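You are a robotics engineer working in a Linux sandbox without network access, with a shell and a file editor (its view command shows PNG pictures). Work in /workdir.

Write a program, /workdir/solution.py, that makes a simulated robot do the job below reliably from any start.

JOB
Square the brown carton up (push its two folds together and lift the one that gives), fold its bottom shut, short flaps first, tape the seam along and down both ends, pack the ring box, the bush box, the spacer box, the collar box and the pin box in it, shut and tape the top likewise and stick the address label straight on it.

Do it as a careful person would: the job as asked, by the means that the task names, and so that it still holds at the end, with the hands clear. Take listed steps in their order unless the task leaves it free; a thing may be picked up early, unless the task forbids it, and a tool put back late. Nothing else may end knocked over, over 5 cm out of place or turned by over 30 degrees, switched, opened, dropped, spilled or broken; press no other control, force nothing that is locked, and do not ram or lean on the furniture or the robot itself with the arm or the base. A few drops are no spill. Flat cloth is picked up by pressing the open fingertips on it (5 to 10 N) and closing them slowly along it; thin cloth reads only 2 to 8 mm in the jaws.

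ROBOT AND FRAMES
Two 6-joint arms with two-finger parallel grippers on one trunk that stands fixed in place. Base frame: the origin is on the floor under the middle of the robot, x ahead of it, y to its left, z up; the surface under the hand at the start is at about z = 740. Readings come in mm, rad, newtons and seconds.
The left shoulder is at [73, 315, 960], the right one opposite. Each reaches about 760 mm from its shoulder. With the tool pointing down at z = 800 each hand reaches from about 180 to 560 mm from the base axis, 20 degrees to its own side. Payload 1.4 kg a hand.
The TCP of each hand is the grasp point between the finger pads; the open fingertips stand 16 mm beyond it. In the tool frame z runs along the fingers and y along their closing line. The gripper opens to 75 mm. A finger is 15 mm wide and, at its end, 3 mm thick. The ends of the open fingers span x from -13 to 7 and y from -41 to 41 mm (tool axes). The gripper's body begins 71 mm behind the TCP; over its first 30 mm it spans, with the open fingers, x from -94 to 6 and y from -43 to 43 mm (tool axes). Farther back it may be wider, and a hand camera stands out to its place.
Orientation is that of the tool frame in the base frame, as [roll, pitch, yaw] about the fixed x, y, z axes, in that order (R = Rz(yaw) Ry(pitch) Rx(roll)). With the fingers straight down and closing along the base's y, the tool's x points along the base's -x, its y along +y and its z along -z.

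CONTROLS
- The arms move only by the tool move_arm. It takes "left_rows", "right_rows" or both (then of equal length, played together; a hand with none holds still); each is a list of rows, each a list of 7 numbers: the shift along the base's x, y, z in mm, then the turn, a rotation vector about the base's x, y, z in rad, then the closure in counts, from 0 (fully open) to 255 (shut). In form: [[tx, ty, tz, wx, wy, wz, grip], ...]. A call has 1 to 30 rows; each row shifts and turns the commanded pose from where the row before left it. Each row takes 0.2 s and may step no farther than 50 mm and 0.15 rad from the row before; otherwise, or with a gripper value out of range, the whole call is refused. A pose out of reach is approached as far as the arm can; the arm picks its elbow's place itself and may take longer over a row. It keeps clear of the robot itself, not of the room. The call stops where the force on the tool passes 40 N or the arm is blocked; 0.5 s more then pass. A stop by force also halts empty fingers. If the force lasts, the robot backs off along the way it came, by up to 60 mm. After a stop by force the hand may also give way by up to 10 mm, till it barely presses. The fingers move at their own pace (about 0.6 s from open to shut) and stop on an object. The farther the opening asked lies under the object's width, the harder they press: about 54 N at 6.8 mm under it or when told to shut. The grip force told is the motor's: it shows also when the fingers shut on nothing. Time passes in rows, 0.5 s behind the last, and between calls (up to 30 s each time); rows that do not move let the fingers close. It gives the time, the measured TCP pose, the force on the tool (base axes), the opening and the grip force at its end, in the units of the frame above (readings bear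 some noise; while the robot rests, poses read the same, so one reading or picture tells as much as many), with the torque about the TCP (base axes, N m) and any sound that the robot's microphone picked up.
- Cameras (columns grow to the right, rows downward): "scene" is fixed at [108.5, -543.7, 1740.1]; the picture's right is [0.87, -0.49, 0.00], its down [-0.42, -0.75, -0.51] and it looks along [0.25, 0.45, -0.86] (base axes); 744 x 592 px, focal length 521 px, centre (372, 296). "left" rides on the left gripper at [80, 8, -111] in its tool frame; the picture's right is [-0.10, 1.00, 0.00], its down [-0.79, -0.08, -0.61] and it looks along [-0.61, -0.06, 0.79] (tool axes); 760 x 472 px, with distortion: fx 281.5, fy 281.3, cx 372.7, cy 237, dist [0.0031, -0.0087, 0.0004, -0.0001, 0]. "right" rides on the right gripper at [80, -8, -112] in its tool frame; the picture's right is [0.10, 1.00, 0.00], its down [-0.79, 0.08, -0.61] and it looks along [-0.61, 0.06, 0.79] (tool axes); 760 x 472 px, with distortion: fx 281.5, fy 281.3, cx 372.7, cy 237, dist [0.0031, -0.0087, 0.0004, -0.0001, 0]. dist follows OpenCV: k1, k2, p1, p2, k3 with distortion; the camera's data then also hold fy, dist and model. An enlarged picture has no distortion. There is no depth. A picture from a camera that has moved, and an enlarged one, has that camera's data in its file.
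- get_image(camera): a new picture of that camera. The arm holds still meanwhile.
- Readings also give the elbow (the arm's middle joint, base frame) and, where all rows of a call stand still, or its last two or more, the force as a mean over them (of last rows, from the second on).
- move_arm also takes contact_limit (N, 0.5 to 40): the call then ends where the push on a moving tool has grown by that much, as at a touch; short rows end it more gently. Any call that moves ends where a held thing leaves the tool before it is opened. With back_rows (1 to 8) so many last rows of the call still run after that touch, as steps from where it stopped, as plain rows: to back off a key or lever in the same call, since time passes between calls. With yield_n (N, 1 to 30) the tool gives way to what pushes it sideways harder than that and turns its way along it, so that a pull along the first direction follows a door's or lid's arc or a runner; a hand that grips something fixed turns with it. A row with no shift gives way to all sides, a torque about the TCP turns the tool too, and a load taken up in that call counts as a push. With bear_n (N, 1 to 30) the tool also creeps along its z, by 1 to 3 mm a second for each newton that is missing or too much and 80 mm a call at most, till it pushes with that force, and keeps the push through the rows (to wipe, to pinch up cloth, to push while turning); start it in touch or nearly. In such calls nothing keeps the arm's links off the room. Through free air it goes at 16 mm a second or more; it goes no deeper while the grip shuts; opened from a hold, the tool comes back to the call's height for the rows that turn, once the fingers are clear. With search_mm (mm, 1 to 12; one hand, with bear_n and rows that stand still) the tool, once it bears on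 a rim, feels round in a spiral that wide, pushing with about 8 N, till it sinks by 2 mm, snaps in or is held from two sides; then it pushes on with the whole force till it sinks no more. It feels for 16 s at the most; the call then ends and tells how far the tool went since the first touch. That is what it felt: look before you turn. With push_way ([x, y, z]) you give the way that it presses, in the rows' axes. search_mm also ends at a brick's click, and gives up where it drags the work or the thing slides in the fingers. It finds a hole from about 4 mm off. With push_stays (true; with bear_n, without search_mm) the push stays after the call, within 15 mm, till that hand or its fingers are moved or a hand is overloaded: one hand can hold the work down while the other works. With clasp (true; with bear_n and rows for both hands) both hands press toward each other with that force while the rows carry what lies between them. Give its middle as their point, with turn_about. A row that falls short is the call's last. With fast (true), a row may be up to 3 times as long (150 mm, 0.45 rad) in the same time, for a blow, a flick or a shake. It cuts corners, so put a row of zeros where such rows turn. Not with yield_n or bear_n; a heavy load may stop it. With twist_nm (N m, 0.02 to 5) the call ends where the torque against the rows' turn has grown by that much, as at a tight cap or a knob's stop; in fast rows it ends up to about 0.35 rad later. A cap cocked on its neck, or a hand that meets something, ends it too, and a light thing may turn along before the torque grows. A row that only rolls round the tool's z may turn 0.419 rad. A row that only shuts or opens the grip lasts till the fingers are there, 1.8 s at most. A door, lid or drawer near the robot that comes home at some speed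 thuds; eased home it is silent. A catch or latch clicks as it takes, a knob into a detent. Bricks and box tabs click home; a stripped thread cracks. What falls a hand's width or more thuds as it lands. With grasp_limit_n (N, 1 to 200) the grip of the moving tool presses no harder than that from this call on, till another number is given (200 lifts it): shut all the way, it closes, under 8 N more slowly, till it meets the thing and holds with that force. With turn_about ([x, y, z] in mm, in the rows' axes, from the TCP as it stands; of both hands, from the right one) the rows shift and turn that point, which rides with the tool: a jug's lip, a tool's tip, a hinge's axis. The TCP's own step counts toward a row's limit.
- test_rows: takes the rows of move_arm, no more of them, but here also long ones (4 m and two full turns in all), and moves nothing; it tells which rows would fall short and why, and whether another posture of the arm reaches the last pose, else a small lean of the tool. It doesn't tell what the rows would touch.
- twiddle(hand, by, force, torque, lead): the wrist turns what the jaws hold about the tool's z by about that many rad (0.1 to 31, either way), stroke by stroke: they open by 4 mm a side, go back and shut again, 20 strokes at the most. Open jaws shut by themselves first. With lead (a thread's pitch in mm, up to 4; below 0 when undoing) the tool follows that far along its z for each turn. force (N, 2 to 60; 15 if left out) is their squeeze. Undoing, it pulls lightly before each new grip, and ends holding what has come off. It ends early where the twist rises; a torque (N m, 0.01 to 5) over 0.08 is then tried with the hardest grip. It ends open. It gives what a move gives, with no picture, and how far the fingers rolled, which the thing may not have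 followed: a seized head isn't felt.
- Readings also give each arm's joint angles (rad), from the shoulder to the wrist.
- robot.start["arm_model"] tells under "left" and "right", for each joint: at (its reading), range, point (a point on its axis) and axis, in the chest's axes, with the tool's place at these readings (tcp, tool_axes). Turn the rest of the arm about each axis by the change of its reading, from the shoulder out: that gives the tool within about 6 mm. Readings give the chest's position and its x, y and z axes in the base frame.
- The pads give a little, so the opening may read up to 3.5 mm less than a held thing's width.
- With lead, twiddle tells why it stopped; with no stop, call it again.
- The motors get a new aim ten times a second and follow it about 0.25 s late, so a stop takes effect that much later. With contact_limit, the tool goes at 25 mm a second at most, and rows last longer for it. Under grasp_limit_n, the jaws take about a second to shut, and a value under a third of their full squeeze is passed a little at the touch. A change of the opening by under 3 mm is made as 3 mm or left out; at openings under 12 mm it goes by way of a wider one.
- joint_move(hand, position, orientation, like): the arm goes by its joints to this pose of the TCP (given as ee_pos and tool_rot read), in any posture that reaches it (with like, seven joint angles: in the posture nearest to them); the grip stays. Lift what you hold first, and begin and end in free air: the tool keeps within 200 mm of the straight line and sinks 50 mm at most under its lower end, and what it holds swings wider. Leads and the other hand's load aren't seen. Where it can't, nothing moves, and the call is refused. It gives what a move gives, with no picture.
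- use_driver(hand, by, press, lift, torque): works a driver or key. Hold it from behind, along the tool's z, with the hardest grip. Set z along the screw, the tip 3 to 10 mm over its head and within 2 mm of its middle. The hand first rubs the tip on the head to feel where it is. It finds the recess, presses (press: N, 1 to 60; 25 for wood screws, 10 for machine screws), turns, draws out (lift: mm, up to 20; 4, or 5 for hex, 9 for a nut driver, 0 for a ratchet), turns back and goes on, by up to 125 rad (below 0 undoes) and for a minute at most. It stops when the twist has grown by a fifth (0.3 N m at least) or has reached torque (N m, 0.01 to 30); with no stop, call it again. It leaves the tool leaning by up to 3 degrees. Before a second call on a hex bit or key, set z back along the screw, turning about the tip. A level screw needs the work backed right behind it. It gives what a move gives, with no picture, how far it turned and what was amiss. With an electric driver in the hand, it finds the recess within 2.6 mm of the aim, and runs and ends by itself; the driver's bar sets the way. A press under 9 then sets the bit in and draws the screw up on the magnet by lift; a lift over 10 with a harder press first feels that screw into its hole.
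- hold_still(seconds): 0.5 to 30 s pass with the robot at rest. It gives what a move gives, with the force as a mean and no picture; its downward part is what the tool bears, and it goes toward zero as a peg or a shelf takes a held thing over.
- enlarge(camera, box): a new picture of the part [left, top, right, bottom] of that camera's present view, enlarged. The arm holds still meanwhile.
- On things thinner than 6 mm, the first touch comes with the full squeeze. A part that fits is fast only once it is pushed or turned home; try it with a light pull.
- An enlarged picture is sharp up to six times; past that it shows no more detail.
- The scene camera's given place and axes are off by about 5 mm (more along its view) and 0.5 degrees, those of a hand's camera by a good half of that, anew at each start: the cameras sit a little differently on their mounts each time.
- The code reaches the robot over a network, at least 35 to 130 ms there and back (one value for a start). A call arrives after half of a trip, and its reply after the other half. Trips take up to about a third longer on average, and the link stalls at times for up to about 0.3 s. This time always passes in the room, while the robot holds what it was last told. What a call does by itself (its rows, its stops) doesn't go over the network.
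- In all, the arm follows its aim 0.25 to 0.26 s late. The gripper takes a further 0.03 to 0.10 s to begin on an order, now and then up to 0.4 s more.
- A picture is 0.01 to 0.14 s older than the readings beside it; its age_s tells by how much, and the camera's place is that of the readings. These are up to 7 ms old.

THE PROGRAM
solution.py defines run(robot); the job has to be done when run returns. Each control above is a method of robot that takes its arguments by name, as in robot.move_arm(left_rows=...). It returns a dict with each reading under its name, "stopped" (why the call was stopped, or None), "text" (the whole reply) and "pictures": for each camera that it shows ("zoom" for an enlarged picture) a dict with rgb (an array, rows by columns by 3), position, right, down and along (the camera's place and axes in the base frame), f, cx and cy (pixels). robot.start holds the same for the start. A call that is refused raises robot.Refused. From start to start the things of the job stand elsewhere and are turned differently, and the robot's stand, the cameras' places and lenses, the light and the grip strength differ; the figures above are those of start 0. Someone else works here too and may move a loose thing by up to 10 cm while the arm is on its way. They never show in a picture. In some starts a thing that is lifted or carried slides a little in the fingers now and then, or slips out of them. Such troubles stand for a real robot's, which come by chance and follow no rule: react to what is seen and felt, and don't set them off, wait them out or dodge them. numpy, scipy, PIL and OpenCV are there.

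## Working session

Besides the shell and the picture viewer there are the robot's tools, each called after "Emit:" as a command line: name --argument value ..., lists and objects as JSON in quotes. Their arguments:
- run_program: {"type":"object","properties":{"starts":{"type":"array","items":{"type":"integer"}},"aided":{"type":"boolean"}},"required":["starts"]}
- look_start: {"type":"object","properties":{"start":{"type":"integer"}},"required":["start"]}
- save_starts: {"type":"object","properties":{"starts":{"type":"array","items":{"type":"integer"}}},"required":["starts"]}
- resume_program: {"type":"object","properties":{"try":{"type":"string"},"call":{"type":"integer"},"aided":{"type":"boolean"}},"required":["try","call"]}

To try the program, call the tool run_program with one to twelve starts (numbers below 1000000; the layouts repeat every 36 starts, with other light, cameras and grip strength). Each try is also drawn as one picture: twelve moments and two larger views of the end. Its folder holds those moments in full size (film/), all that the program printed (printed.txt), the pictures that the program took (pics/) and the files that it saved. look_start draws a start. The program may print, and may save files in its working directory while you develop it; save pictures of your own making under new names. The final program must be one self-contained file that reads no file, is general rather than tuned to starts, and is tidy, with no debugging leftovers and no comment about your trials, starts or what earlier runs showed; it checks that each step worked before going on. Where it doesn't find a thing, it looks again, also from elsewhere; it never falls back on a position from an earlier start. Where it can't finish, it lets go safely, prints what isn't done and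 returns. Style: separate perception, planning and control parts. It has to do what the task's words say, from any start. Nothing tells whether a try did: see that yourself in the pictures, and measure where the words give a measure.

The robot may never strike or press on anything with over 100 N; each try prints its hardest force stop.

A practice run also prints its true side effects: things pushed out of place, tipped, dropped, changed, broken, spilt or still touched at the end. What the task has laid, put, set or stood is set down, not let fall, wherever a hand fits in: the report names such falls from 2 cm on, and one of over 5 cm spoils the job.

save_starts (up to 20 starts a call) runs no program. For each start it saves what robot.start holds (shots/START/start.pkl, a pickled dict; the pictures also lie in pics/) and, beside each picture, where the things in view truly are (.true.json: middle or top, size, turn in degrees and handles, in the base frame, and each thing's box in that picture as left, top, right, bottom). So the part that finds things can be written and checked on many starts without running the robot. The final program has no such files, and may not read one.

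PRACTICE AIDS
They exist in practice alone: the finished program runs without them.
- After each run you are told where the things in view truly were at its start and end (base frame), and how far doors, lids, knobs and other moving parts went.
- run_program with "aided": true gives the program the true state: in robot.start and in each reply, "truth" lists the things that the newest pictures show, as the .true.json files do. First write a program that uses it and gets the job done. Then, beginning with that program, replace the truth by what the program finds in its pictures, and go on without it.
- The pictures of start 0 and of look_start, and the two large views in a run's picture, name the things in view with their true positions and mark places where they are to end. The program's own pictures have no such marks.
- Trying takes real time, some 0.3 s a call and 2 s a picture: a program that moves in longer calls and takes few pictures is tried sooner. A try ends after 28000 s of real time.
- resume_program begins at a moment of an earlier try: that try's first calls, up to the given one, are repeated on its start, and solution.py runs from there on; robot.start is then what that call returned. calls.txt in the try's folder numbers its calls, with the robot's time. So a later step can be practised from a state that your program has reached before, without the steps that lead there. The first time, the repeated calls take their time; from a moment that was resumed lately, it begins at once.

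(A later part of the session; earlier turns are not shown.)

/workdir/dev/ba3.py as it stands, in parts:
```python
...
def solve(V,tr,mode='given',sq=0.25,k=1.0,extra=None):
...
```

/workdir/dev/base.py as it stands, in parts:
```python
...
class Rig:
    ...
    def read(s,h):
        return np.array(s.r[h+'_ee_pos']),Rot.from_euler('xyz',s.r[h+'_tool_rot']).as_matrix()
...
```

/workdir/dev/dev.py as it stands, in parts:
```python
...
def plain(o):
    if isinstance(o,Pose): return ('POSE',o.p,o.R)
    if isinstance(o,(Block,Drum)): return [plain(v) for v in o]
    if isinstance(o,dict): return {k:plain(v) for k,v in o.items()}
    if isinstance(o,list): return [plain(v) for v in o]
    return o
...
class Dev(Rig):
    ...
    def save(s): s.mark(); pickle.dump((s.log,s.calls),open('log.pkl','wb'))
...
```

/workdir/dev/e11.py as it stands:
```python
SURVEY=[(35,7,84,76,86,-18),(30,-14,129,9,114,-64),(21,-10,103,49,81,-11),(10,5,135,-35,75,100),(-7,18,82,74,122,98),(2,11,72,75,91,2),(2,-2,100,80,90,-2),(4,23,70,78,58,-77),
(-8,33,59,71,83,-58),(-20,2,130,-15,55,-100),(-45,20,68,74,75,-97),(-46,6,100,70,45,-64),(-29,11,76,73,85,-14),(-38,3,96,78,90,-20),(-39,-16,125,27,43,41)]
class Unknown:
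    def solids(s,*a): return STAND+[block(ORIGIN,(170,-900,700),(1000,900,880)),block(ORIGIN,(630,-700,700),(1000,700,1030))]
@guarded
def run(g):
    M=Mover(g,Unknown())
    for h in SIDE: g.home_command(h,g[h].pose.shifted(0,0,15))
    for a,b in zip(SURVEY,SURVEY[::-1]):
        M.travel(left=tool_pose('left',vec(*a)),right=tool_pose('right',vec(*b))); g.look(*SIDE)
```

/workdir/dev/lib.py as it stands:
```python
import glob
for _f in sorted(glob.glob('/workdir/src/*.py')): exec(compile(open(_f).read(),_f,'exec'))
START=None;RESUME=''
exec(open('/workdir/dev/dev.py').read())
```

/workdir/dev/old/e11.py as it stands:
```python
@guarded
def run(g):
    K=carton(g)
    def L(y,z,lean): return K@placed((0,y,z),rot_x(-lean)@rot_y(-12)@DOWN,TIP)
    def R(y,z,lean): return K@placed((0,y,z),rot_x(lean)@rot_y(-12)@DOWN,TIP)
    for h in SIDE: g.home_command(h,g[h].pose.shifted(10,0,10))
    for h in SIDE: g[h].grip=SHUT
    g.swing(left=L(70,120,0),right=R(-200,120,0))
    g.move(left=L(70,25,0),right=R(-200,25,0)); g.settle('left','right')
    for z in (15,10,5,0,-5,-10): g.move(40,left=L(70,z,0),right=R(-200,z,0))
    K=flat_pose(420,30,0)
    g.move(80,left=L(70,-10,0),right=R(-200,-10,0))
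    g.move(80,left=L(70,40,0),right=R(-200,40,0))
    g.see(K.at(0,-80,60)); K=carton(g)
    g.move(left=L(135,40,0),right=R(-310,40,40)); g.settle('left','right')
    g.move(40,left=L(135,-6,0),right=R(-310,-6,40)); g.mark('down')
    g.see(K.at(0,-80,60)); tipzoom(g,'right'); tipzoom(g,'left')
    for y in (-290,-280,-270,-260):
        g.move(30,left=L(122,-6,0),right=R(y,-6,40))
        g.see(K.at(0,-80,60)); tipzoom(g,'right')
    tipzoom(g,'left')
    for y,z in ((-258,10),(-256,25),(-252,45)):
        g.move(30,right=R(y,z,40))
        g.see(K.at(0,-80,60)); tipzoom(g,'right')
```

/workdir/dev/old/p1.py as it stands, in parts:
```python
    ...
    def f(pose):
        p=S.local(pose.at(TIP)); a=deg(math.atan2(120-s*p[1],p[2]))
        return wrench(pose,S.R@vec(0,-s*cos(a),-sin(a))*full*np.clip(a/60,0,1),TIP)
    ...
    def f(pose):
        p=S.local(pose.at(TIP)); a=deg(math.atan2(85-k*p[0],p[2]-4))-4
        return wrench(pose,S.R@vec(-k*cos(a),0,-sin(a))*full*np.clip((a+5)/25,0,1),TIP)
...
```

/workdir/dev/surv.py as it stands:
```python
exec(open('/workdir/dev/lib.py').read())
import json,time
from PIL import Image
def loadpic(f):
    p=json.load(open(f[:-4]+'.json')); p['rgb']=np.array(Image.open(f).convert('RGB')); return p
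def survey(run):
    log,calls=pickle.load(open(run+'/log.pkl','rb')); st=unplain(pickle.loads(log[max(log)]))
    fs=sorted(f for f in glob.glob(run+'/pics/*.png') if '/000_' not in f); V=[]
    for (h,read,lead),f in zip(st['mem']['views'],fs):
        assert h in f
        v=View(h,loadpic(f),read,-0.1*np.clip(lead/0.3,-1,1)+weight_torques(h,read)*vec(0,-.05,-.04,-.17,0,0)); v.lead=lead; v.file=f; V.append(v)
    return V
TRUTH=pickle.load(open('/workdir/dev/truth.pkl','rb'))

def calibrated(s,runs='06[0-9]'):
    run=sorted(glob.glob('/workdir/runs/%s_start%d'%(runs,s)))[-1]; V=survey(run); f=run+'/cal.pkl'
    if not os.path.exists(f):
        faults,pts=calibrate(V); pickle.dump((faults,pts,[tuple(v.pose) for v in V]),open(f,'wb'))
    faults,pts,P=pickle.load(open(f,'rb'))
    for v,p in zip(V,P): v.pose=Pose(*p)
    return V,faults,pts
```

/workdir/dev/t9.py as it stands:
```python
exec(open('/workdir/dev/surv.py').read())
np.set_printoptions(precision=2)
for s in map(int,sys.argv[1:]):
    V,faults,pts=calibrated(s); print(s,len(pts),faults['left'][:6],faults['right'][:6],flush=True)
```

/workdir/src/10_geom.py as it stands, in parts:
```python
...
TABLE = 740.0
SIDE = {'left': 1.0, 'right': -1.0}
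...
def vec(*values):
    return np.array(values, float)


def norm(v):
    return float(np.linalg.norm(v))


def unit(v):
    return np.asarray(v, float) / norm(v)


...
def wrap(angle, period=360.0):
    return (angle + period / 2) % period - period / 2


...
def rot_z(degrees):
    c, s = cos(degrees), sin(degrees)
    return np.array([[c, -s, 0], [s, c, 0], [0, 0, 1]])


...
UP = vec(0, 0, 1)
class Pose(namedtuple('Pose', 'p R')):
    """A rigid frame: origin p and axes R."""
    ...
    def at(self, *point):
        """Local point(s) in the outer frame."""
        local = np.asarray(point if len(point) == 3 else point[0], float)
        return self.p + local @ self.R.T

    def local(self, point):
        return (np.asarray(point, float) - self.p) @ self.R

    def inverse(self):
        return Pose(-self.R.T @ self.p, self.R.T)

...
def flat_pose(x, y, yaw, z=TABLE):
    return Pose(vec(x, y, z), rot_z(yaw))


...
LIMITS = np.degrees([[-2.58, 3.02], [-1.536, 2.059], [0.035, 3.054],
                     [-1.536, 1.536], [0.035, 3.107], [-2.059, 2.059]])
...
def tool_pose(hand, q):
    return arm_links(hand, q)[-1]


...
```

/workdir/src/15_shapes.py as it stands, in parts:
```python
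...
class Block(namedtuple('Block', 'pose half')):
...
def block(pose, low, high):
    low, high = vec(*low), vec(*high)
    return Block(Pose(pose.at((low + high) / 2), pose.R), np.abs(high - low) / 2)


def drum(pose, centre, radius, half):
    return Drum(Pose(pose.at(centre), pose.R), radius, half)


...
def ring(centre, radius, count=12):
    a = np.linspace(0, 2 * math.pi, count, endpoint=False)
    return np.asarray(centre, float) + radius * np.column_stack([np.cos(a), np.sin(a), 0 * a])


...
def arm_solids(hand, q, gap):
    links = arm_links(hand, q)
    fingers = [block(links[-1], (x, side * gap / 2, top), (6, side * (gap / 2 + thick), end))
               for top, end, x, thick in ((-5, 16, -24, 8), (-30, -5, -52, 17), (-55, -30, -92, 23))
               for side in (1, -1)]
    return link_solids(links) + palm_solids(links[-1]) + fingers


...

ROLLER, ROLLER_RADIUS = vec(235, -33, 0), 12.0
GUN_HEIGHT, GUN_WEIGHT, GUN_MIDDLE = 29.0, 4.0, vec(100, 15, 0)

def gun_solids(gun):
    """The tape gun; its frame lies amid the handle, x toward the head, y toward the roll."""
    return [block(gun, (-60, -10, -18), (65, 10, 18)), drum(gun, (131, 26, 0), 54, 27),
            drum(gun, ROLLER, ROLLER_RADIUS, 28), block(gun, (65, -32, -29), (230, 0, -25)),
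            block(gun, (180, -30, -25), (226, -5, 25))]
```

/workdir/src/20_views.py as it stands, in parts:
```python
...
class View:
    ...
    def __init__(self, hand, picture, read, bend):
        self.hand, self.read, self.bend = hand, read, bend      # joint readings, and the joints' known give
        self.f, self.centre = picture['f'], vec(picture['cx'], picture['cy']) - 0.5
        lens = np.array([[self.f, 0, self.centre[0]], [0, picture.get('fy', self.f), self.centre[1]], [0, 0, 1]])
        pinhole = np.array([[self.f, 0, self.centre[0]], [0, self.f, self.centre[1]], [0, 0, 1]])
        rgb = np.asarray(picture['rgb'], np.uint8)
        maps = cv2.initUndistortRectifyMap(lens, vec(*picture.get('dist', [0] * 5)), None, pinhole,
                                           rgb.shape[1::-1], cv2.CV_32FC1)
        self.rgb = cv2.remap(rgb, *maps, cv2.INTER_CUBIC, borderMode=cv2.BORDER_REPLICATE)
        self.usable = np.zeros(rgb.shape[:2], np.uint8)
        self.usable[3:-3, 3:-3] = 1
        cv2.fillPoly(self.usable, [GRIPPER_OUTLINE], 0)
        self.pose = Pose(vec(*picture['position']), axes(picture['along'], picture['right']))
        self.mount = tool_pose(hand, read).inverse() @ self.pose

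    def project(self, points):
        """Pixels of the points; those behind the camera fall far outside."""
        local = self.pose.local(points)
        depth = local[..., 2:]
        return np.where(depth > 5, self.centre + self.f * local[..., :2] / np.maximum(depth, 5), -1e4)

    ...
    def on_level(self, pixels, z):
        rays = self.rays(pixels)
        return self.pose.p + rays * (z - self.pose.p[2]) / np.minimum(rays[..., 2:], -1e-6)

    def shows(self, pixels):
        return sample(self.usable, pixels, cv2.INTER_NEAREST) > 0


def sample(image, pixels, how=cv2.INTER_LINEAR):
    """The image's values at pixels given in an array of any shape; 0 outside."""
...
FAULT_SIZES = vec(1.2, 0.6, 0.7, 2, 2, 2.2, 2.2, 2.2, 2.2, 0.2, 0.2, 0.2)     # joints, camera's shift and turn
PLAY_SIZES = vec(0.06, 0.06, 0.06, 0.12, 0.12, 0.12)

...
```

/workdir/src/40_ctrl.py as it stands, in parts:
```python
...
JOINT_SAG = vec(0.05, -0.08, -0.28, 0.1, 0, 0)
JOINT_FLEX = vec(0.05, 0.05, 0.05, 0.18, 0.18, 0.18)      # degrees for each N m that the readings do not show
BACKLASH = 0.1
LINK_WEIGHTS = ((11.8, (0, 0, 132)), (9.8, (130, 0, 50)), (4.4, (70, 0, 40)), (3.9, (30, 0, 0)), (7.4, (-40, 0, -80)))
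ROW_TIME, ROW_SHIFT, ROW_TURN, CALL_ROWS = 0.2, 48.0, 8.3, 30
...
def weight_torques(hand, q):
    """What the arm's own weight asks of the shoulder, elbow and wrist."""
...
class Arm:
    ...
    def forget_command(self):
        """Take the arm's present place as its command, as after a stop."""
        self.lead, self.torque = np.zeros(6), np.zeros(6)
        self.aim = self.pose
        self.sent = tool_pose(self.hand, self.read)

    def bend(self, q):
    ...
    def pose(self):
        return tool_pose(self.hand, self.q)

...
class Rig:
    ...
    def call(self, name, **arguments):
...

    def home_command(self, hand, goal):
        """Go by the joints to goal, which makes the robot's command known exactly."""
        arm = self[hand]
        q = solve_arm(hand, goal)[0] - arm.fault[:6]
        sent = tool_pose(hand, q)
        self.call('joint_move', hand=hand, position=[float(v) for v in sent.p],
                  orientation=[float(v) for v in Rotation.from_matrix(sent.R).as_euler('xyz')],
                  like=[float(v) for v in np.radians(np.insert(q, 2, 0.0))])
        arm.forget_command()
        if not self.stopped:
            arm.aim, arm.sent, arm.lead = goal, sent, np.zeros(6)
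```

```bash
cd /workdir; python3 - <<'EOF'
p='/workdir/src/40_ctrl.py'; s=open(p).read()
s=s.replace("JOINT_FLEX = vec(0.05, 0.05, 0.05, 0.18, 0.18, 0.18) ","JOINT_FLEX = vec(0.05, 0.055, 0.03, 0.21, 0.3, 0.3)  ")
s=s.replace("BACKLASH = 0.1\n","BACKLASH = vec(0.18, 0.05, 0.05, 0.04, 0.11, 0.06)\n")
i=s.index("    def home_command(self")
s=s[:i]+'''    def home(self, hand):
        """Make a small move by the joints, after which the robot's command is known exactly."""
        arm = self[hand]
        q = np.clip(arm.read - vec(0, 0, 0, 2, 0, 0), LIMITS[:, 0] + 5, LIMITS[:, 1] - 5)
        sent = tool_pose(hand, q)
        try:
            self.call('joint_move', hand=hand, position=[float(v) for v in sent.p],
                      orientation=[float(v) for v in Rotation.from_matrix(sent.R).as_euler('xyz')],
                      like=[float(v) for v in np.radians(np.insert(q, 2, 0.0))])
        except self.robot.Refused:
            return
        arm.forget_command()
        if not self.stopped:
            arm.sent, arm.homed = sent, True
'''
s=s.replace("""        self.sent = tool_pose(self.hand, self.read)
""","""        self.sent, self.homed = tool_pose(self.hand, self.read), False
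""")
open(p,'w').write(s)
p='/workdir/src/20_views.py'; s=open(p).read()
s=s.replace("PLAY_SIZES = vec(0.06, 0.06, 0.06, 0.12, 0.12, 0.12)","PLAY_SIZES = vec(0.05, 0.05, 0.05, 0.07, 0.07, 0.07)")
open(p,'w').write(s)
p='/workdir/dev/surv.py'; s=open(p).read()
s=s.replace("-0.1*np.clip(lead/0.3,-1,1)+weight_torques(h,read)*vec(0,-.05,-.04,-.17,0,0)","-BACKLASH*np.clip(lead/0.3,-1,1)-weight_torques(h,read)*JOINT_FLEX")
s+='''
GUN={0:(451,-323,-11),3:(422,-331,-9),4:(491,-278,1),6:(484,-373,-3),7:(503,-326,15),8:(375,-278,1),12:(499,-273,5),13:(399,-273,5),16:(421,-307,-8),17:(499,-323,5),19:(522,-284,12)}
for _s,_t in TRUTH['red tape gun'].items(): GUN[_s]=(*_t['centre'][:2],_t['yaw'])
HAVE=sorted({int(f.split('start')[1].split('/')[0]) for f in glob.glob('/workdir/runs/06*/pics/05*_left.png')})
'''
open(p,'w').write(s)
EOF
sed -i "s/g.home_command(h,g\[h\].pose.shifted(0,0,15))/g.home(h)/" dev/e11.py
export OMP_NUM_THREADS=1; python3 dev/t9.py 12 13 14 16 17 & python3 dev/t9.py 18 19 21 22 23; wait
cat > dev/t13.py <<'EOF'
exec(open('/workdir/dev/surv.py').read())
np.set_printoptions(precision=2)
def tpose(n,s,dyaw=0): t=TRUTH[n][s]; return flat_pose(*t['centre'][:2],t['yaw']+dyaw,t['centre'][2]),vec(*t['size'])
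def col(V,P):
    o=[]
    for v in V:
        px=v.project(P); ok=v.shows(px)&(-(P-v.pose.p)[:,2]/np.linalg.norm(P-v.pose.p,axis=1)>.5); o.append(sample(v.rgb,px)[ok])
    o=np.vstack(o); return np.median(o,0) if len(o) else np.zeros(3)
for s in HAVE[::2]:
    V,_,_=calibrated(s)
    for h in SIDE:
        W=[v for v in V if v.hand==h]
        K,_=tpose('brown carton',s,90); tab=col(W,K.at(np.array([(x,y,0) for x in (-150,150) for y in range(-280,100,20)],float))*(1,1,0)+(0,0,740))
        line='%2d %s tab %s card %s'%(s,h[0],tab.astype(int),col(W,K.at(np.array([(x,y,7) for x in (-90,0,90) for y in range(-250,100,30)],float)))/tab)
        for n in (('ring','bush','spacer','collar') if h=='left' else ('pin',)):
            B,sz=tpose(n+' box',s); line+=' %s %s'%(n[:2],col(W,B.at(np.array([(x,y*(sz[1]/2-5),sz[2]/2) for x in (-12,0,12) for y in (-1,1)],float)))/tab)
        if h=='left':
            F,_=tpose('address label',s,90); line+=' lab %s fd %s'%(col(W,F.at(np.array([(x,y,0) for x in (-40,0,40) for y in (-35,35)],float)))/tab,col(W,F.at(np.array([(x,y,-1) for x in (0,20,40) for y in (-50,50)],float)))/tab)
        elif s in GUN:
            G=flat_pose(*GUN[s],769)@Pose(vec(-93,-17.5,0),np.eye(3)); line+=' hub %s roll %s han %s'%(col(W,G.at(ring((131,26,27),22)))/tab,col(W,G.at(ring((131,26,25),46)))/tab,col(W,G.at(np.array([(x,0,15) for x in (-30,0,30)],float)))/tab)
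        print(line)
EOF
python3 dev/t13.py
```

```text
18 581 [ 0.64 -0.04 -0.19  1.7   0.13 -2.51] [ 0.64 -0.37  0.75  1.45  2.31  2.25]
12 612 [-1.25  0.41  0.23  0.36 -1.86 -2.07] [ 0.81 -0.    0.7  -2.46 -0.5   0.54]
19 672 [ 0.73 -0.22  0.25 -0.17 -0.92  1.6 ] [-1.06 -0.09  0.73  1.45 -0.91  0.19]
13 633 [0.39 0.11 0.3  0.84 0.47 1.42] [-0.64  0.12  0.4   0.85 -1.73 -1.57]
21 595 [-2.64  0.06  0.21  1.39 -1.81  3.71] [ 1.8  -0.37  0.33 -3.67 -0.75 -1.27]
14 658 [-1.56 -0.45  0.12  2.35 -1.16  2.8 ] [ 1.47 -0.42 -0.29 -0.74  0.66  3.42]
16 642 [-1.35  0.41 -0.05  1.92 -0.96 -2.16] [ 1.85  0.13 -0.45 -1.53  1.58  0.74]
22 617 [-2.24 -0.14  0.53  3.23 -2.17  1.89] [ 3.13 -0.13 -0.57 -0.32  4.32  4.75]
17 661 [-0.07 -0.48  0.36 -3.35  1.18 -0.87] [ 0.51 -0.23 -0.14 -3.36 -0.63  0.95]
23 509 [ 1.36 -0.33 -0.03  0.43  1.38  1.25] [ 0.17  0.06 -0.3   2.8   2.02 -4.28]
 0 l tab [161 149 126] card [1.21 0.99 0.74] ri [0.37 0.74 1.29] bu [1.04 1.05 0.83] sp [0.7  0.83 0.72] co [0.71 0.7  0.67] lab [0.89 0.88 0.9 ] fd [0.48 0.5  0.56]
 0 r tab [143 142 129] card [1.21 0.99 0.74] pi [1.35 0.89 0.88] hub [1.29 0.44 0.4 ] roll [1.19 0.79 0.36] han [1.37 0.49 0.46]
 2 l tab [127 120  98] card [1.25 1.02 0.79] ri [0.39 0.76 1.22] bu [1.25 0.99 0.33] sp [1.6  1.62 1.69] co [1.35 1.31 1.31] lab [0.9  0.87 0.98] fd [1.55 1.55 1.64]
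 2 r tab [108 108  89] card [1.27 1.01 0.8 ] pi [0.97 0.99 1.03]
 4 l tab [136 131 112] card [1.21 0.97 0.74] ri [0.36 0.76 1.4 ] bu [0.71 0.73 0.61] sp [0.45 0.86 0.63] co [1.36 1.34 1.38] lab [1.68 1.68 1.83] fd [0.49 0.51 0.59]
 4 r tab [105 101  86] card [1.31 1.05 0.79] pi [1.44 0.7  0.65] hub [1.41 0.47 0.41] roll [1.25 0.8  0.37] han [1.54 0.52 0.49]
 6 l tab [163 162 148] card [1.32 1.07 0.82] ri [0.42 0.85 1.39] bu [1.32 1.2  0.61] sp [0.5  1.06 0.7 ] co [1.51 1.49 1.49] lab [1.56 1.57 1.69] fd [0.58 0.61 0.67]
 6 r tab [136 145 143] card [1.38 1.11 0.85] pi [1.43 0.54 0.51] hub [1.42 0.5  0.44] roll [1.36 0.94 0.45] han [1.42 0.48 0.46]
 8 l tab [139 138 126] card [1.26 1.02 0.76] ri [0.46 0.83 1.44] bu [1.58 1.31 0.35] sp [0.67 1.06 0.81] co [1.58 1.55 1.58] lab [1.65 1.65 1.71] fd [0.52 0.54 0.61]
 8 r tab [138 137 125] card [1.27 1.03 0.78] pi [1.53 0.41 0.34] hub [1.42 0.5  0.46] roll [1.37 0.91 0.39] han [1.48 0.6  0.61]
10 l tab [146 143 125] card [1.16 0.95 0.74] ri [0.38 0.79 1.48] bu [1.54 1.34 0.57] sp [0.45 0.9  0.65] co [1.22 1.22 1.27] lab [1.12 1.15 1.24] fd [0.45 0.48 0.57]
10 r tab [139 143 128] card [1.22 0.98 0.74] pi [1.02 0.83 0.83]
12 l tab [151 143 122] card [1.23 0.97 0.73] ri [0.7  0.81 1.02] bu [1.57 1.31 0.65] sp [0.81 0.93 0.72] co [1.47 1.42 1.44] lab [0.72 0.71 0.73] fd [0.52 0.53 0.59]
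12 r tab [121 120 100] card [1.25 0.99 0.74] pi [1.21 0.53 0.48] hub [1.3  0.42 0.36] roll [1.23 0.78 0.34] han [1.42 0.48 0.43]
14 l tab [122 117 100] card [1.29 1.03 0.79] ri [0.45 0.8  1.4 ] bu [1.33 1.25 1.08] sp [0.8  1.   0.86] co [1.11 1.11 1.12] lab [0.8  0.79 0.83] fd [0.66 0.62 0.65]
14 r tab [173 165 135] card [1.17 0.99 0.81] pi [1.03 0.86 0.93]
17 l tab [147 145 117] card [1.14 0.97 0.82] ri [0.36 0.79 1.21] bu [1.46 1.28 0.42] sp [0.36 0.77 0.57] co [1.27 1.31 1.45] lab [0.65 0.7  0.81] fd [0.44 0.49 0.61]
17 r tab [143 131 102] card [1.1  0.97 0.83] pi [0.95 0.84 0.94] hub [1.24 0.44 0.46] roll [1.02 0.73 0.36] han [1.23 0.46 0.48]
19 l tab [120 122 108] card [1.24 1.01 0.78] ri [0.5  0.81 1.16] bu [1.64 1.36 0.31] sp [0.47 0.88 0.67] co [1.4  1.37 1.39] lab [1.6  1.59 1.73] fd [0.54 0.52 0.56]
19 r tab [133 135 120] card [1.2  0.99 0.78] pi [1.02 0.9  0.93] hub [1.29 0.46 0.4 ] roll [1.19 0.81 0.4 ] han [1.33 0.47 0.43]
22 l tab [118 115  98] card [1.24 1.02 0.78] ri [0.67 0.88 1.12] bu [1.4  1.39 1.12] sp [0.78 0.97 0.83] co [0.99 1.01 1.02] lab [0.59 0.63 0.7 ] fd [0.84 0.87 0.89]
22 r tab [112 108  89] card [1.25 0.99 0.75] pi [1.55 0.75 0.74]
```

```bash
cd /workdir; cat > dev/t14.py <<'EOF'
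exec(open('/workdir/dev/surv.py').read())
np.set_printoptions(precision=2)
def tpose(n,s,dyaw=0): t=TRUTH[n][s]; return flat_pose(*t['centre'][:2],t['yaw']+dyaw,t['centre'][2]),vec(*t['size'])
for s in (14,22):
    V,_,_=calibrated(s); K,_=tpose('brown carton',s,90); P=K.at(np.array([(x,y,7) for x in range(-100,101,20) for y in range(-250,100,20)],float))
    for h in SIDE:
        o=[]
        for v in V:
            px=v.project(P); ok=v.shows(px)
            if v.hand==h and ok.sum()>30: o.append(tuple(np.median(sample(v.rgb,px)[ok],0).astype(int).tolist()))
        print(s,h,o)
rows=[]
for s in (12,14,17,22):
    V,_,_=calibrated(s); row=[]
    for n in ('ring box','bush box','spacer box','collar box','pin box','address label','gun'):
        if n=='gun':
            if s not in GUN: row.append(np.zeros((200,200,3),np.uint8)); continue
            B=flat_pose(*GUN[s],769); r=170
        else: B,sz=tpose(n,s); r=60 if 'box' in n else 110
        v=max(V,key=lambda v:v.shows(v.project(B.at(ring((0,0,0),r*.8)))).mean()*5-norm(B.p-v.pose.p)/400-unit(B.p-v.pose.p)[2])
        c=v.project(B.p); k=r*v.f/v.pose.local(B.p)[2]; g=np.stack(np.meshgrid(np.linspace(-k,k,200),np.linspace(-k,k,200)),-1)+c
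        row.append(sample(v.rgb,g,cv2.INTER_CUBIC))
    rows.append(np.hstack(row))
Image.fromarray(np.vstack(rows)).save('view/m.png')
EOF
python3 dev/t14.py
```

```text
14 left [(164, 127, 83), (156, 120, 78), (163, 126, 82), (146, 111, 72), (157, 121, 78), (155, 119, 77), (137, 105, 68), (171, 132, 86), (161, 124, 81), (173, 134, 87), (156, 121, 78)]
14 right [(216, 175, 117), (198, 160, 107), (231, 187, 126), (224, 181, 122), (204, 164, 110), (199, 161, 108), (194, 157, 105), (205, 164, 110), (205, 166, 111), (193, 155, 103), (208, 168, 113)]
22 left [(149, 118, 76), (137, 110, 71), (160, 128, 83), (150, 121, 78), (140, 112, 72), (137, 110, 70), (144, 115, 74), (150, 121, 78), (147, 118, 75)]
22 right [(147, 113, 71), (135, 103, 65), (157, 121, 76), (138, 105, 66), (142, 109, 69), (138, 105, 66), (139, 106, 66), (143, 109, 68), (142, 108, 68), (136, 103, 64)]
```

View /workdir/view/m.png

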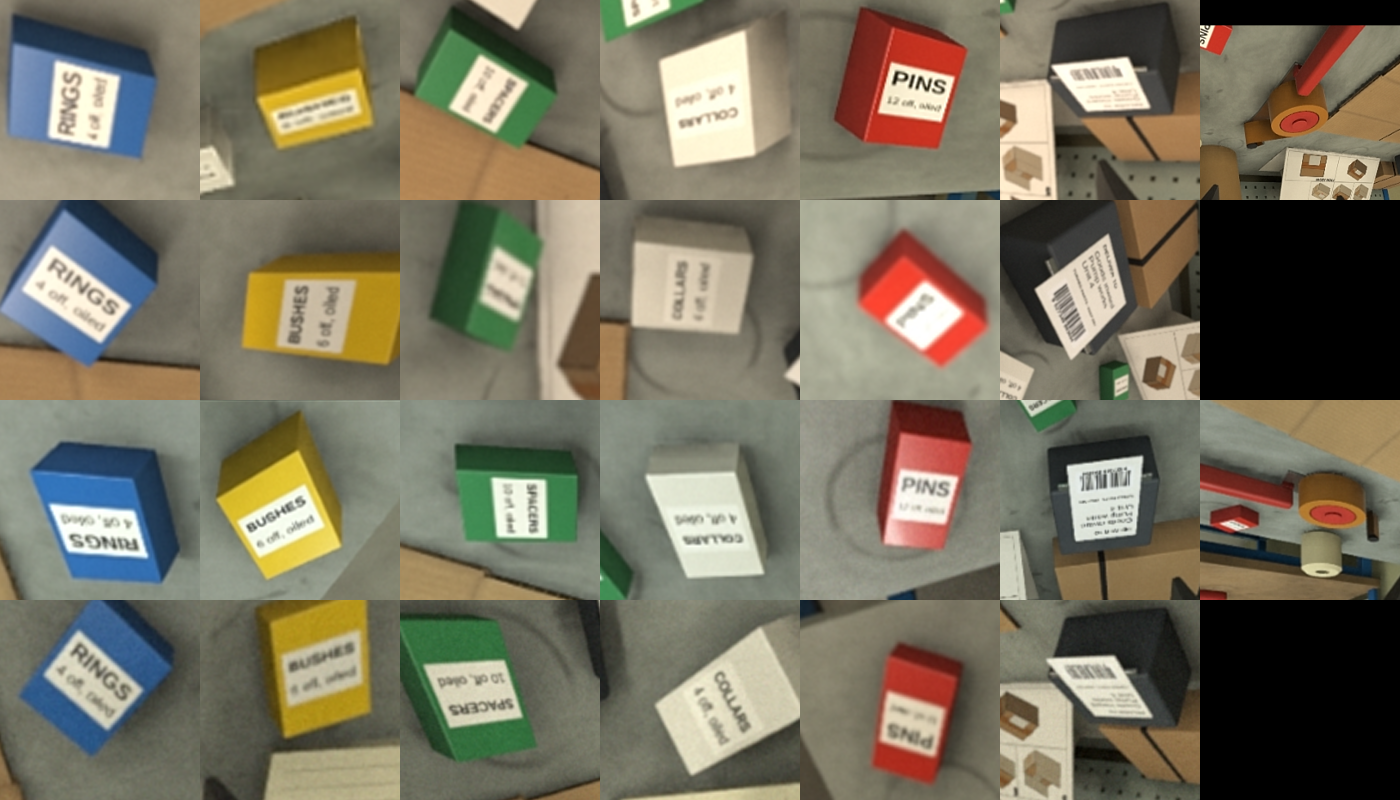

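```bash
cd /workdir; cat > src/22_fitting.py <<'EOF'


# =============================================================================
# Perception: colours, and shapes fitted to edges
# =============================================================================

HUES = {'card': (-51, 22, 0.17, 0.62), 'tape': (-60, 20, 0.55, 3), 'yellow': (-80, 20, 0.6, 3),
        'red': (-4, 22, 0.45, 3), 'blue': (142, 28, 0.35, 3), 'green': (-157, 28, 0.35, 3)}     # hue, give, saturations


def ramp(values, low, high):
    return np.clip((values - low) / (high - low), 0, 1)


def raw_tints(view):
    """Red to green, blue to green and brightness of each pixel, as logarithms."""
    red, green, blue = cv2.split(np.log(cv2.GaussianBlur(view.rgb, (0, 0), 0.8).astype(np.float32) + 6))
    return cv2.merge([red - green, blue - green, green])


def table_samples(view):
    """The tints of pixels that may show bare table."""
    pixels = np.mgrid[4:view.rgb.shape[1]:6, 4:view.rgb.shape[0]:6].reshape(2, -1).T
    places, tints = view.on_level(pixels, TABLE), sample(raw_tints(view), pixels)
    return tints[view.shows(pixels) & (np.abs(places[:, 0] - 450) < 200) & (np.abs(places[:, 1]) < 560)
                 & (np.hypot(tints[:, 0], tints[:, 1] + 0.08) < 0.25)]


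def table_tint(views):
    return np.median(np.vstack([table_samples(view) for view in views]), axis=0)


def balance(view, usual):
    """Measure the view's tints from the table's, which is about the usual one."""
    samples, grey = table_samples(view), usual
    for width in (1.5, 1.0, 0.8, 0.8):
        weights = np.exp(-0.5 * (((samples - grey) / (width * vec(0.07, 0.08, 0.2))) ** 2).sum(axis=1))
        grey = (weights @ samples + 10 * usual) / (weights.sum() + 10)
    view.tints = raw_tints(view) - grey.astype(np.float32)
    view.shades = cv2.GaussianBlur(view.rgb.astype(np.float32), (0, 0), 0.6) / np.float32(math.exp(grey[2]))


def likeness(tints, colour):
    """How much tints are of the named colour, from 0 to 1."""
    saturation, light = np.hypot(tints[..., 0], tints[..., 1]), tints[..., 2]
    if colour == 'white':
        return ramp(saturation, 0.22, 0.12) * ramp(light, 0.08, 0.25)
    if colour == 'dark':
        return ramp(saturation, 0.4, 0.25) * ramp(light, -0.25, -0.45)
    if colour == 'table':
        return ramp(saturation, 0.13, 0.08) * ramp(np.abs(light + 0.08), 0.38, 0.28)
    hue, give, least, most = HUES[colour]
    off = np.abs(wrap(np.degrees(np.arctan2(tints[..., 1], tints[..., 0])) - hue))
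    return ramp(off, 1.4 * give, 0.7 * give) * ramp(saturation, 0.7 * least, 1.2 * least) * ramp(saturation, 1.2 * most, 0.85 * most)


def hidden(eye, points, solids):
    """Which of the points the solids hide from the eye."""
    out = np.zeros(points.shape[:-1], bool)
    short = 1 - 2.5 / np.linalg.norm(points - eye, axis=-1)
    for solid in solids:
        half = solid.half if isinstance(solid, Block) else vec(0.85 * solid.radius, 0.85 * solid.radius, solid.half)
        half, start = half - np.minimum(0.6, half / 2), solid.pose.local(eye)
        way = solid.pose.local(points) - start
        way[np.abs(way) < 1e-9] = 1e-9
        a, b = (-half - start) / way, (half - start) / way
        out |= np.maximum(np.minimum(a, b).max(axis=-1), 0) < np.minimum(np.maximum(a, b).min(axis=-1), short)
    return out


def colour_at(views, points, colour, hiders=(), unseen=0.0):
    """The mean likeness to a colour of each point, over the views that show it."""
    total, weight = np.full(points.shape[:-1], 0.02 * unseen), np.full(points.shape[:-1], 0.02)
    for view in views:
        pixels, sight = view.project(points), view.pose.p - points
        distance = np.linalg.norm(sight, axis=-1)
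        good = view.shows(pixels) * ramp(sight[..., 2] / distance, 0.2, 0.8) * np.minimum(400 / distance, 1.3)
        good *= ~hidden(view.pose.p, points, hiders + view.arms) if hiders else 1
        total += good * likeness(sample(view.tints, pixels), colour)
        weight += good
    return total / weight


def level_grid(low, high, z, step):
    x, y = np.mgrid[low[0]:high[0]:step, low[1]:high[1]:step]
    return np.stack([x, y, np.full(x.shape, float(z))], axis=-1)


def patch(low, high, step=4.0):
    return level_grid(low, np.add(high, 0.1), 0, step).reshape(-1, 3)


def frame_around(half_x, half_y):
    """Points in a band round a rectangle."""
    points = patch((-half_x - 13, -half_y - 13), (half_x + 13, half_y + 13))
    return points[(np.abs(points[:, 0]) > half_x + 4) | (np.abs(points[:, 1]) > half_y + 4)]


def best_matches(views, pattern, low, high, yaws, count=3, step=3.0):
    """The places (x, y, yaw) between low and high where the table best shows a pattern.

    The pattern lists patches: their height, colour, weight and points."""
    border = step * int(max(np.linalg.norm(points, axis=1).max() for *_, points in pattern) / step + 2)
    grid = {z: level_grid(np.subtract(low, border), np.add(high, border), z, step) for z, *_ in pattern}
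    maps = {key: colour_at(views, grid[key[0]], key[1]).astype(np.float32) for key in {part[:2] for part in pattern}}
    reach, scores = int(border / step), []
    for yaw in yaws:
        score = 0
        for z, colour, weight, points in pattern:
            stencil = np.zeros((2 * reach + 1,) * 2, np.float32)
            np.add.at(stencil, tuple(np.rint(points @ rot_z(yaw).T / step + reach).astype(int).T[:2]), weight / len(points))
            score = score + cv2.matchTemplate(maps[z, colour], stencil, cv2.TM_CCORR)
        scores.append(score)
    best, turn = np.max(scores, axis=0), np.argmax(scores, axis=0)
    peaks = np.argwhere(best == ndimage.maximum_filter(best, int(40 / step)))
    peaks = sorted(map(tuple, peaks), key=lambda peak: -best[peak])[:count]
    return [(best[peak], vec(low[0] + step * peak[0], low[1] + step * peak[1], yaws[turn[peak]])) for peak in peaks]


def edge_points(solid, step):
    """Points on a solid's edges in its own frame, each with its edge's way, its two faces and its least width."""
    if isinstance(solid, Drum):
        out = ring((0, 0, 0), 1.0, int(6.3 * solid.radius / step))
        return np.array([np.r_[solid.radius * way + solid.half * UP, np.cross(UP, way), UP, way, 20] for way in out])
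    rows, ways = [], np.eye(3)
    for axis, first, second in product(range(3), (1, -1), (1, -1)):
        a, b, half = ways[(axis + 1) % 3] * first, ways[(axis + 2) % 3] * second, solid.half
        if half[axis] > 5:
            width = 2 * min(half[(axis + 1) % 3], half[(axis + 2) % 3])
            rows += [np.r_[(a + b) * half + t * ways[axis], ways[axis], a, b, width]
                     for t in np.linspace(4 - half[axis], half[axis] - 4, int(2 * half[axis] / step) + 1)]
    return np.array(rows)


def edges_in(view, solids, samples, hiders):
    """Which of the solids' edge points the view shows, with their pixels and the ways across them."""
    points, ways, facing = [], [], []
    for solid, rows in zip(solids, samples):
        sight = solid.pose.local(view.pose.p) - rows[:, :3]
        first, second = (sight * rows[:, 6:9]).sum(axis=1) > 0, (sight * rows[:, 9:12]).sum(axis=1) > 0
        facing.append((first != second) | (first & (rows[:, 12] > 15)))
        points.append(solid.pose.at(rows[:, :3]))
        ways.append(rows[:, 3:6] @ solid.pose.R.T)
    points, ways = np.vstack(points), np.vstack(ways)
    pixels = view.project(points)
    index = np.flatnonzero(np.concatenate(facing) & view.shows(pixels))
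    index = index[~hidden(view.pose.p, points[index], list(solids) + list(hiders) + view.arms)]
    along = view.project(points[index] + ways[index]) - pixels[index]
    across = along[:, ::-1] * (1, -1) / (np.linalg.norm(along, axis=1, keepdims=True) + 1e-9)
    return index, pixels[index], across


def edge_strengths(view, pixels, across, offsets):
    """How sharply the colour changes across an edge at each of the offsets from it."""
    line = pixels[:, None] + across[:, None] * offsets[:, None]
    along = across[:, None, ::-1] * (1, -1)
    change = sum(sample(view.shades, line + t * along + across[:, None]) - sample(view.shades, line + t * along - across[:, None])
                 for t in (-2, 0, 2))
    return np.linalg.norm(change, axis=-1) / 3 * view.shows(line)


def edge_support(views, solids, hiders=(), step=8.0, give=1.0):
    """How clearly the views show the solids' edges, from 0 to 1, and at how many points that was tried."""
    samples, found = [edge_points(solid, step) for solid in solids], [np.zeros(0)]
    for view in views:
        _, pixels, across = edges_in(view, solids, samples, hiders)
        found.append(ramp(edge_strengths(view, pixels, across, give * vec(-1, 0, 1)).max(axis=1), 0.04, 0.2))
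    found = np.concatenate(found)
    return found.sum() / (len(found) + 3), len(found)


def fit_edges(views, build, start, leeway, hiders=(), reaches=(8, 6, 4, 3, 2, 2), step=8.0):
    """The values near start for which the solids build(values) lie on the views' edges. Reaches are in mm."""
    values, leeway = np.array(start, float), np.asarray(leeway, float)
    samples = [edge_points(solid, step) for solid in build(values)]

    def points_for(trial):
        return np.vstack([solid.pose.at(rows[:, :3]) for solid, rows in zip(build(trial), samples)])

    for reach in reaches:
        solids, points = build(values), points_for(values)
        moved = np.array([points_for(values + nudge) for nudge in 0.1 * np.eye(len(values))])
        rates, misses, weights, widths = [], [], [], []
        for view in views:
            index, pixels, across = edges_in(view, solids, samples, hiders)
            if len(index) < 4:
                continue
            width = max(2.0, reach * view.f / np.median(view.pose.local(points[index])[:, 2]))
            offsets = np.linspace(-width, width, 2 * int(width * 2) + 1)
            strength = edge_strengths(view, pixels, across, offsets)
            inner = strength[:, 1:-1]
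            peaks = (inner >= strength[:, :-2]) & (inner > strength[:, 2:])
            merit = peaks * ramp(inner, 0.04, 0.3) * np.exp(-(offsets[1:-1] / width) ** 2)
            rows, best = np.arange(len(index)), merit.argmax(axis=1)
            a, b, c = (strength[rows, best + k] for k in range(3))
            misses.append(offsets[best + 1] + (offsets[1] - offsets[0]) * np.clip((c - a) / (2 * (2 * b - a - c) + 1e-9), -1, 1))
            rates.append(10 * ((view.project(moved[:, index]) - pixels) * across).sum(axis=-1).T)
            weights.append(merit[rows, best])
            widths.append(np.full(len(index), width))
        if not rates:
            break
        rates, misses, weights, widths = (np.concatenate(part) for part in (rates, misses, weights, widths))
        change = np.zeros(len(values))
        for _ in range(4):
            trust = 0.1 * weights / (1 + (3 * (misses - rates @ change) / widths) ** 2)
            change = np.linalg.solve(rates.T @ (rates * trust[:, None]) + np.diag(leeway ** -2),
                                     rates.T @ (trust * misses) + (start - values) / leeway ** 2)
        values += change
    return values
EOF
python3 - <<'EOF'
p='/workdir/src/20_views.py'; s=open(p).read()
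s=s.replace("""        self.mount = tool_pose(hand, read).inverse() @ self.pose
""","""        self.mount = tool_pose(hand, read).inverse() @ self.pose
        self.tints = self.shades = None
        self.arms = []      # the other arm, which may stand in the way
""")
open(p,'w').write(s)
p='/workdir/dev/surv.py'; s=open(p).read()
s+='''
def ready(s):
    V,faults,pts=calibrated(s)
    for h in SIDE:
        W=[v for v in V if v.hand==h]; u=table_tint(W)
        for v in W: balance(v,u)
    for i,v in enumerate(V): o=V[i^1]; v.arms=arm_solids(o.hand,o.read+faults[o.hand][:6],75)
    return V,faults,pts
def tpose(n,s,dyaw=0): t=TRUTH[n][s]; return flat_pose(*t['centre'][:2],t['yaw']+dyaw,t['centre'][2]),vec(*t['size'])
'''
open(p,'w').write(s)
EOF
cat > dev/t15.py <<'EOF'
exec(open('/workdir/dev/surv.py').read())
out=[]
for s in (14,17,22,5):
    V,_,pts=ready(s); G=level_grid((150,-720),(950,720),740,3); im=np.zeros(G.shape,np.float32); t=time.time()
    for c,col in dict(table=(90,90,90),card=(200,140,80),tape=(255,120,0),yellow=(255,255,0),red=(255,0,0),blue=(0,80,255),green=(0,220,0),white=(255,255,255),dark=(90,0,120)).items():
        im+=colour_at(V,G+(0,0,0 if c in('table','card') else 32),c)[...,None]*col
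    out.append(im.clip(0,255).astype(np.uint8)[::-1,::-1]); print(time.time()-t)
Image.fromarray(np.vstack([np.hstack(out[:2]),np.hstack(out[2:])])).resize((1440,800)).save('view/m.png')
EOF
python3 dev/t15.py
```

```text
4.303185939788818
4.501807689666748
4.36699652671814
4.845494270324707
```

View /workdir/view/m.png

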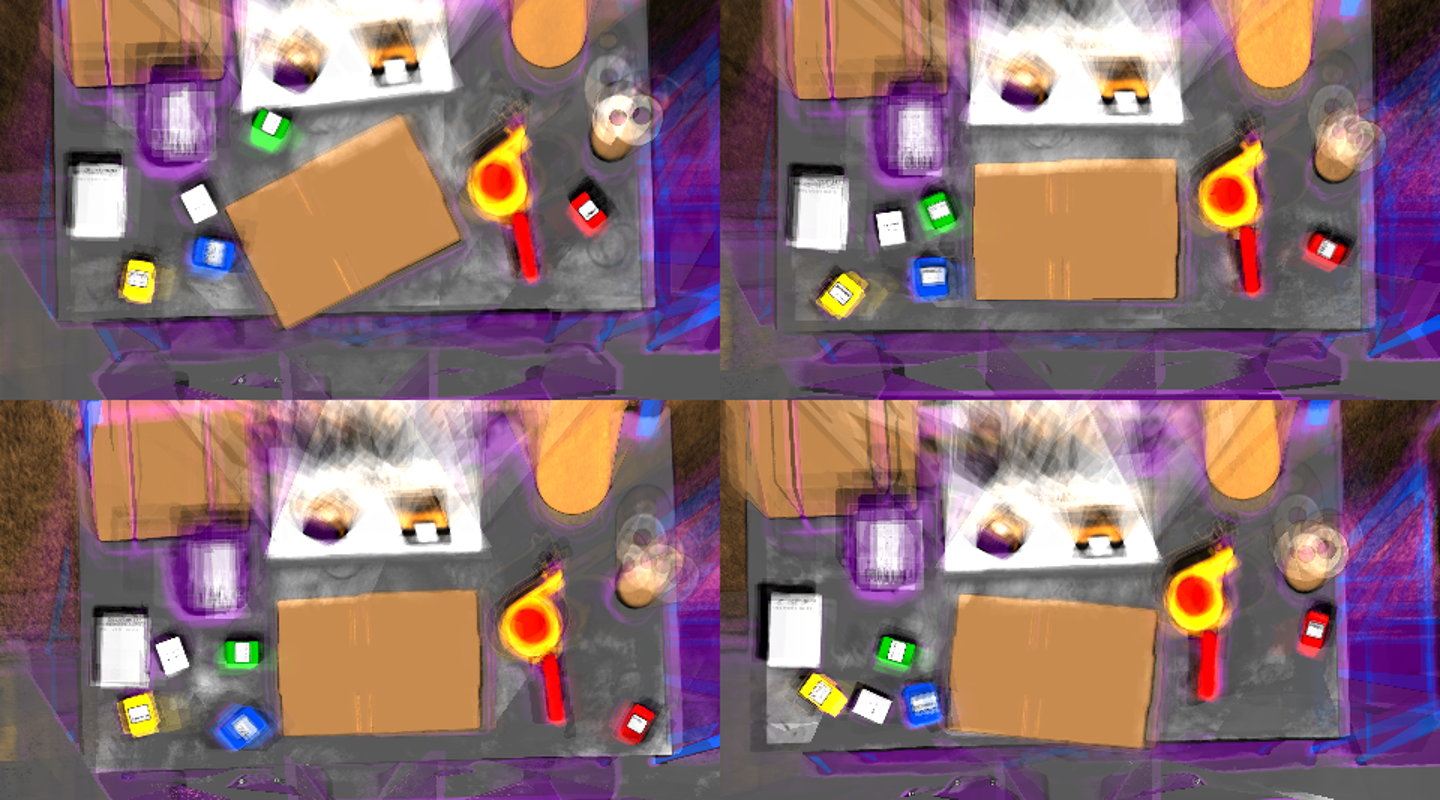

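```bash
cd /workdir; cat > src/24_things.py <<'EOF'


# =============================================================================
# Perception: the things on the table
# =============================================================================

BOXES = {'ring box': ('blue', (72, 54, 40)), 'bush box': ('yellow', (70, 48, 34)), 'spacer box': ('green', (66, 46, 30)),
         'collar box': ('white', (64, 50, 32)), 'pin box': ('red', (70, 40, 28))}
BENCH = (vec(190, -660), vec(760, 660))        # where things are looked for


def found(views, pattern, build, yaws, region, hiders=(), least=0.6):
    """The place (x, y, yaw) of a thing that shows as a pattern of colours and has the edges of build(place)."""
    best = (0, None)
    for score, start in best_matches(views, pattern, *region, yaws):
        if score > max(least, best[0] - 1):
            place = fit_edges(views, build, start, (10, 10, 10), hiders)
            support, count = edge_support(views, build(place), hiders)
            best = max(best, ((score + support) * (support > 0.4 and count > 12), place), key=lambda option: option[0])
    return best[1]


def find_flat(views, region=BENCH):
    """The frame of the flat carton."""
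    middle = vec(0, -85, 0)
    pattern = [(TABLE + 10, 'card', 1.0, patch((-132, -200), (132, 200), 8)), (TABLE + 10, 'card', -1.0, frame_around(137, 205))]

    def frame(place):
        return flat_pose(*place) @ Pose(-middle, np.eye(3))

    place = found(views, pattern, lambda place: flat_solids(frame(place)), np.arange(-60, 61, 2.0), region)
    return None if place is None else frame(place)


def box_on_table(place, size):
    return Block(flat_pose(*place, TABLE + size[2] / 2), vec(*size) / 2)


def find_box(views, name, region=BENCH, hiders=()):
    """The box as a block whose x is its longer level side."""
    colour, size = BOXES[name]
    x, y, top = size[0] / 2, size[1] / 2, TABLE + size[2]
    ends = patch((0.58 * x, 3 - y), (x - 3, y - 3), 3)
    pattern = [(top, colour, 0.8, np.vstack([ends, -ends])), (top, colour, -0.5, frame_around(x, y)),
               (top, 'white', 0.35, patch((-0.4 * x, 6 - y), (0.4 * x, y - 6), 3))]
    place = found(views, pattern, lambda place: [box_on_table(place, size)], np.arange(0, 180, 7.5), region, hiders, 0.5)
    return None if place is None else box_on_table(place, size)


def find_gun(views, region=BENCH, yaws=np.arange(-180, 180, 4.0)):
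    """The frame of the tape gun as it lies on its side."""
    top, hub = TABLE + GUN_HEIGHT + 26, vec(*GUN_ROLL[:2], 0)
    pattern = [(top, 'red', 0.4, ring(hub, 24, 24)), (top, 'tape', 0.3, ring(hub, 45, 36)),
               (top - 10, 'red', 0.4, patch((-54, -4), (54, 4)))]

    def build(place):
        gun = flat_pose(*place, TABLE + GUN_HEIGHT)
        return gun_solids(gun)[:2] + [drum(gun, GUN_ROLL, 36, 27)]

    place = found(views, pattern, build, yaws, region)
    return None if place is None else flat_pose(*place, TABLE + GUN_HEIGHT)


def find_label(views, region=BENCH):
    """The frame of the label on its feeder, x away from its free end."""
    sides = patch((-25, 44), (75, 54))
    pattern = [(LABEL_HEIGHT, 'white', 0.8, patch((-52, -34), (52, 34))),
               (LABEL_HEIGHT, 'dark', 0.5, np.vstack([sides, sides * (1, -1, 1), patch((63, -50), (80, 50))]))]
    place = found(views, pattern, lambda place: [Block(flat_pose(*place, LABEL_HEIGHT), LABEL_HALF)],
                  np.arange(-90, 90, 4.0), region)
    return None if place is None else flat_pose(*place, LABEL_HEIGHT)
EOF
python3 - <<'EOF'
p='/workdir/src/15_shapes.py'; s=open(p).read()
s=s.replace('''ROLLER, ROLLER_RADIUS = vec(235, -33, 0), 12.0
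''','''def flat_solids(flat):
    """The flat carton; its frame lies amid the long wall on the table, y toward the left."""
    return [block(flat, (-137, -290, 0), (137, 121, 9))]


LABEL_HALF, LABEL_HEIGHT = vec(57, 38, 0.2), TABLE + 75


def feeder_solids(label):
    return [block(label, (-35, -60, -75), (86, 60, 0)), block(label, (-57, -38, -1), (57, 38, 1))]


GUN_ROLL, ROLLER, ROLLER_RADIUS = vec(131, 26, 0), vec(235, -33, 0), 12.0
''').replace("drum(gun, (131, 26, 0), 54, 27)","drum(gun, GUN_ROLL, 54, 27)")
open(p,'w').write(s)
EOF
cat > dev/t16.py <<'EOF'
exec(open('/workdir/dev/surv.py').read())
def err(P,T,per=180): return '  none         ' if P is None else '%4.1f %4.1f %4.1f |'%(*(P.p-T.p)[:2],wrap(P.yaw-T.yaw,per))
for s in map(int,sys.argv[1:]):
    V,_,pts=ready(s); t=time.time(); K=find_flat(V); o='%2d K '%s+err(K,tpose('brown carton',s,90)[0])
    F=find_label(V); o+=' L '+err(F,tpose('address label',s,90)[0]); G=find_gun(V); R={'K':K,'F':F,'G':G}
    o+=' G '+(err(G,flat_pose(*GUN[s],769)@Pose(vec(-93,-17.5,0),np.eye(3)),360) if s in GUN else '  ?            |')
    for n in BOXES:
        B=find_box(V,n,hiders=feeder_solids(F)); o+=' '+n[0]+' '+err(B and B.pose,tpose(n,s,90)[0]); R[n]=B and B.pose
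    print(o,'%.0fs'%(time.time()-t),flush=True); pickle.dump(plain(R),open('/workdir/view/found%d.pkl'%s,'wb'))
EOF
export OMP_NUM_THREADS=1; python3 dev/t16.py 12 13 14 16 17 & python3 dev/t16.py 18 19 21 22 23; wait
```

```text
18 K -11.4 -4.1 -0.0 | L -10.8 -4.9 -1.3 | G   ?            | r -9.0 -2.9 -1.2 | b -7.8 -1.5 -1.1 | s -12.5 -4.4 -0.2 | c -10.4 -3.3 -1.0 | p -15.6 -1.6  0.2 | 11s
12 K -16.1  6.3  3.0 | L -18.5  8.8  1.0 | G -5.2  0.7  2.4 | r -10.5  1.0  1.5 | b -9.5  3.1  1.6 | s -9.8  7.1  2.6 | c -11.1  5.4  3.8 | p  0.6  9.3  1.1 | 13s
19 K -11.6 -6.2  0.6 | L -8.0 -10.0 -1.2 | G -18.8 -3.0 -0.7 | r -2.2 -5.9 -0.1 | b -1.0 -6.5 -0.7 | s -5.2 -7.2 -0.7 | c -3.8 -9.3 -1.1 | p -13.9 -0.3 -1.0 | 11s
13 K -10.3 -1.8 -0.2 | L -11.4 -1.6  0.0 | G -13.1 -2.3  0.6 | r -9.5 -1.9  0.3 | b -7.9 -1.3 -0.0 | s -12.9 -1.6 -0.3 | c -9.3 -3.4 -0.5 | p -10.6 -0.0 -0.0 | 12s
21 K -1.4 10.0  0.9 | L -16.7 14.5  2.2 | G   ?            | r -7.8  6.6  1.3 | b -13.1  5.4  1.6 | s -9.0  9.1  1.6 | c -12.3 12.2  2.2 | p 18.8 14.7  1.1 | 12s
14 K -7.2  7.9  1.5 | L -14.6 10.2  1.1 | G   ?            | r -12.0  5.8  0.8 | b -14.4  4.4  1.1 | s -11.2 13.0  1.3 | c -13.5  8.6  1.5 | p  4.0 13.0  0.8 | 13s
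22 K -9.8  6.4  2.6 | L -19.2 10.8  1.8 | G   ?            | r -16.0  2.1  1.2 | b -22.6  3.3  1.4 | s -16.2  7.3  1.5 | c -20.9  6.9  1.6 | p  9.0  5.6  2.4 | 12s
16 K -7.5  3.0  1.6 | L -13.3  8.2  1.8 | G  0.6  4.3  1.7 | r -14.4  4.2  0.5 | b -12.5  2.6  0.3 | s -12.4 10.5  2.0 | c -12.4  7.7  0.9 | p  8.0  4.9  1.8 | 12s
23 K -10.5 -8.9  0.1 | L -4.7 -7.6 -1.2 | G   ?            | r -7.4 -3.7 -2.1 | b -1.8 -1.6 -0.8 | s -6.3 -6.0 -1.1 | c -3.8 -3.8 -2.3 | p -14.5 -7.0 -0.6 | 11s
17 K 10.4  7.5  0.5 | L  5.9  6.4 -0.7 | G  8.7  6.2  0.3 | r  9.4  5.4  0.3 | b  8.8  4.5  0.0 | s  8.3  6.0  0.1 | c  7.9  5.8  0.6 | p 13.1  8.6 -0.1 | 12s
```

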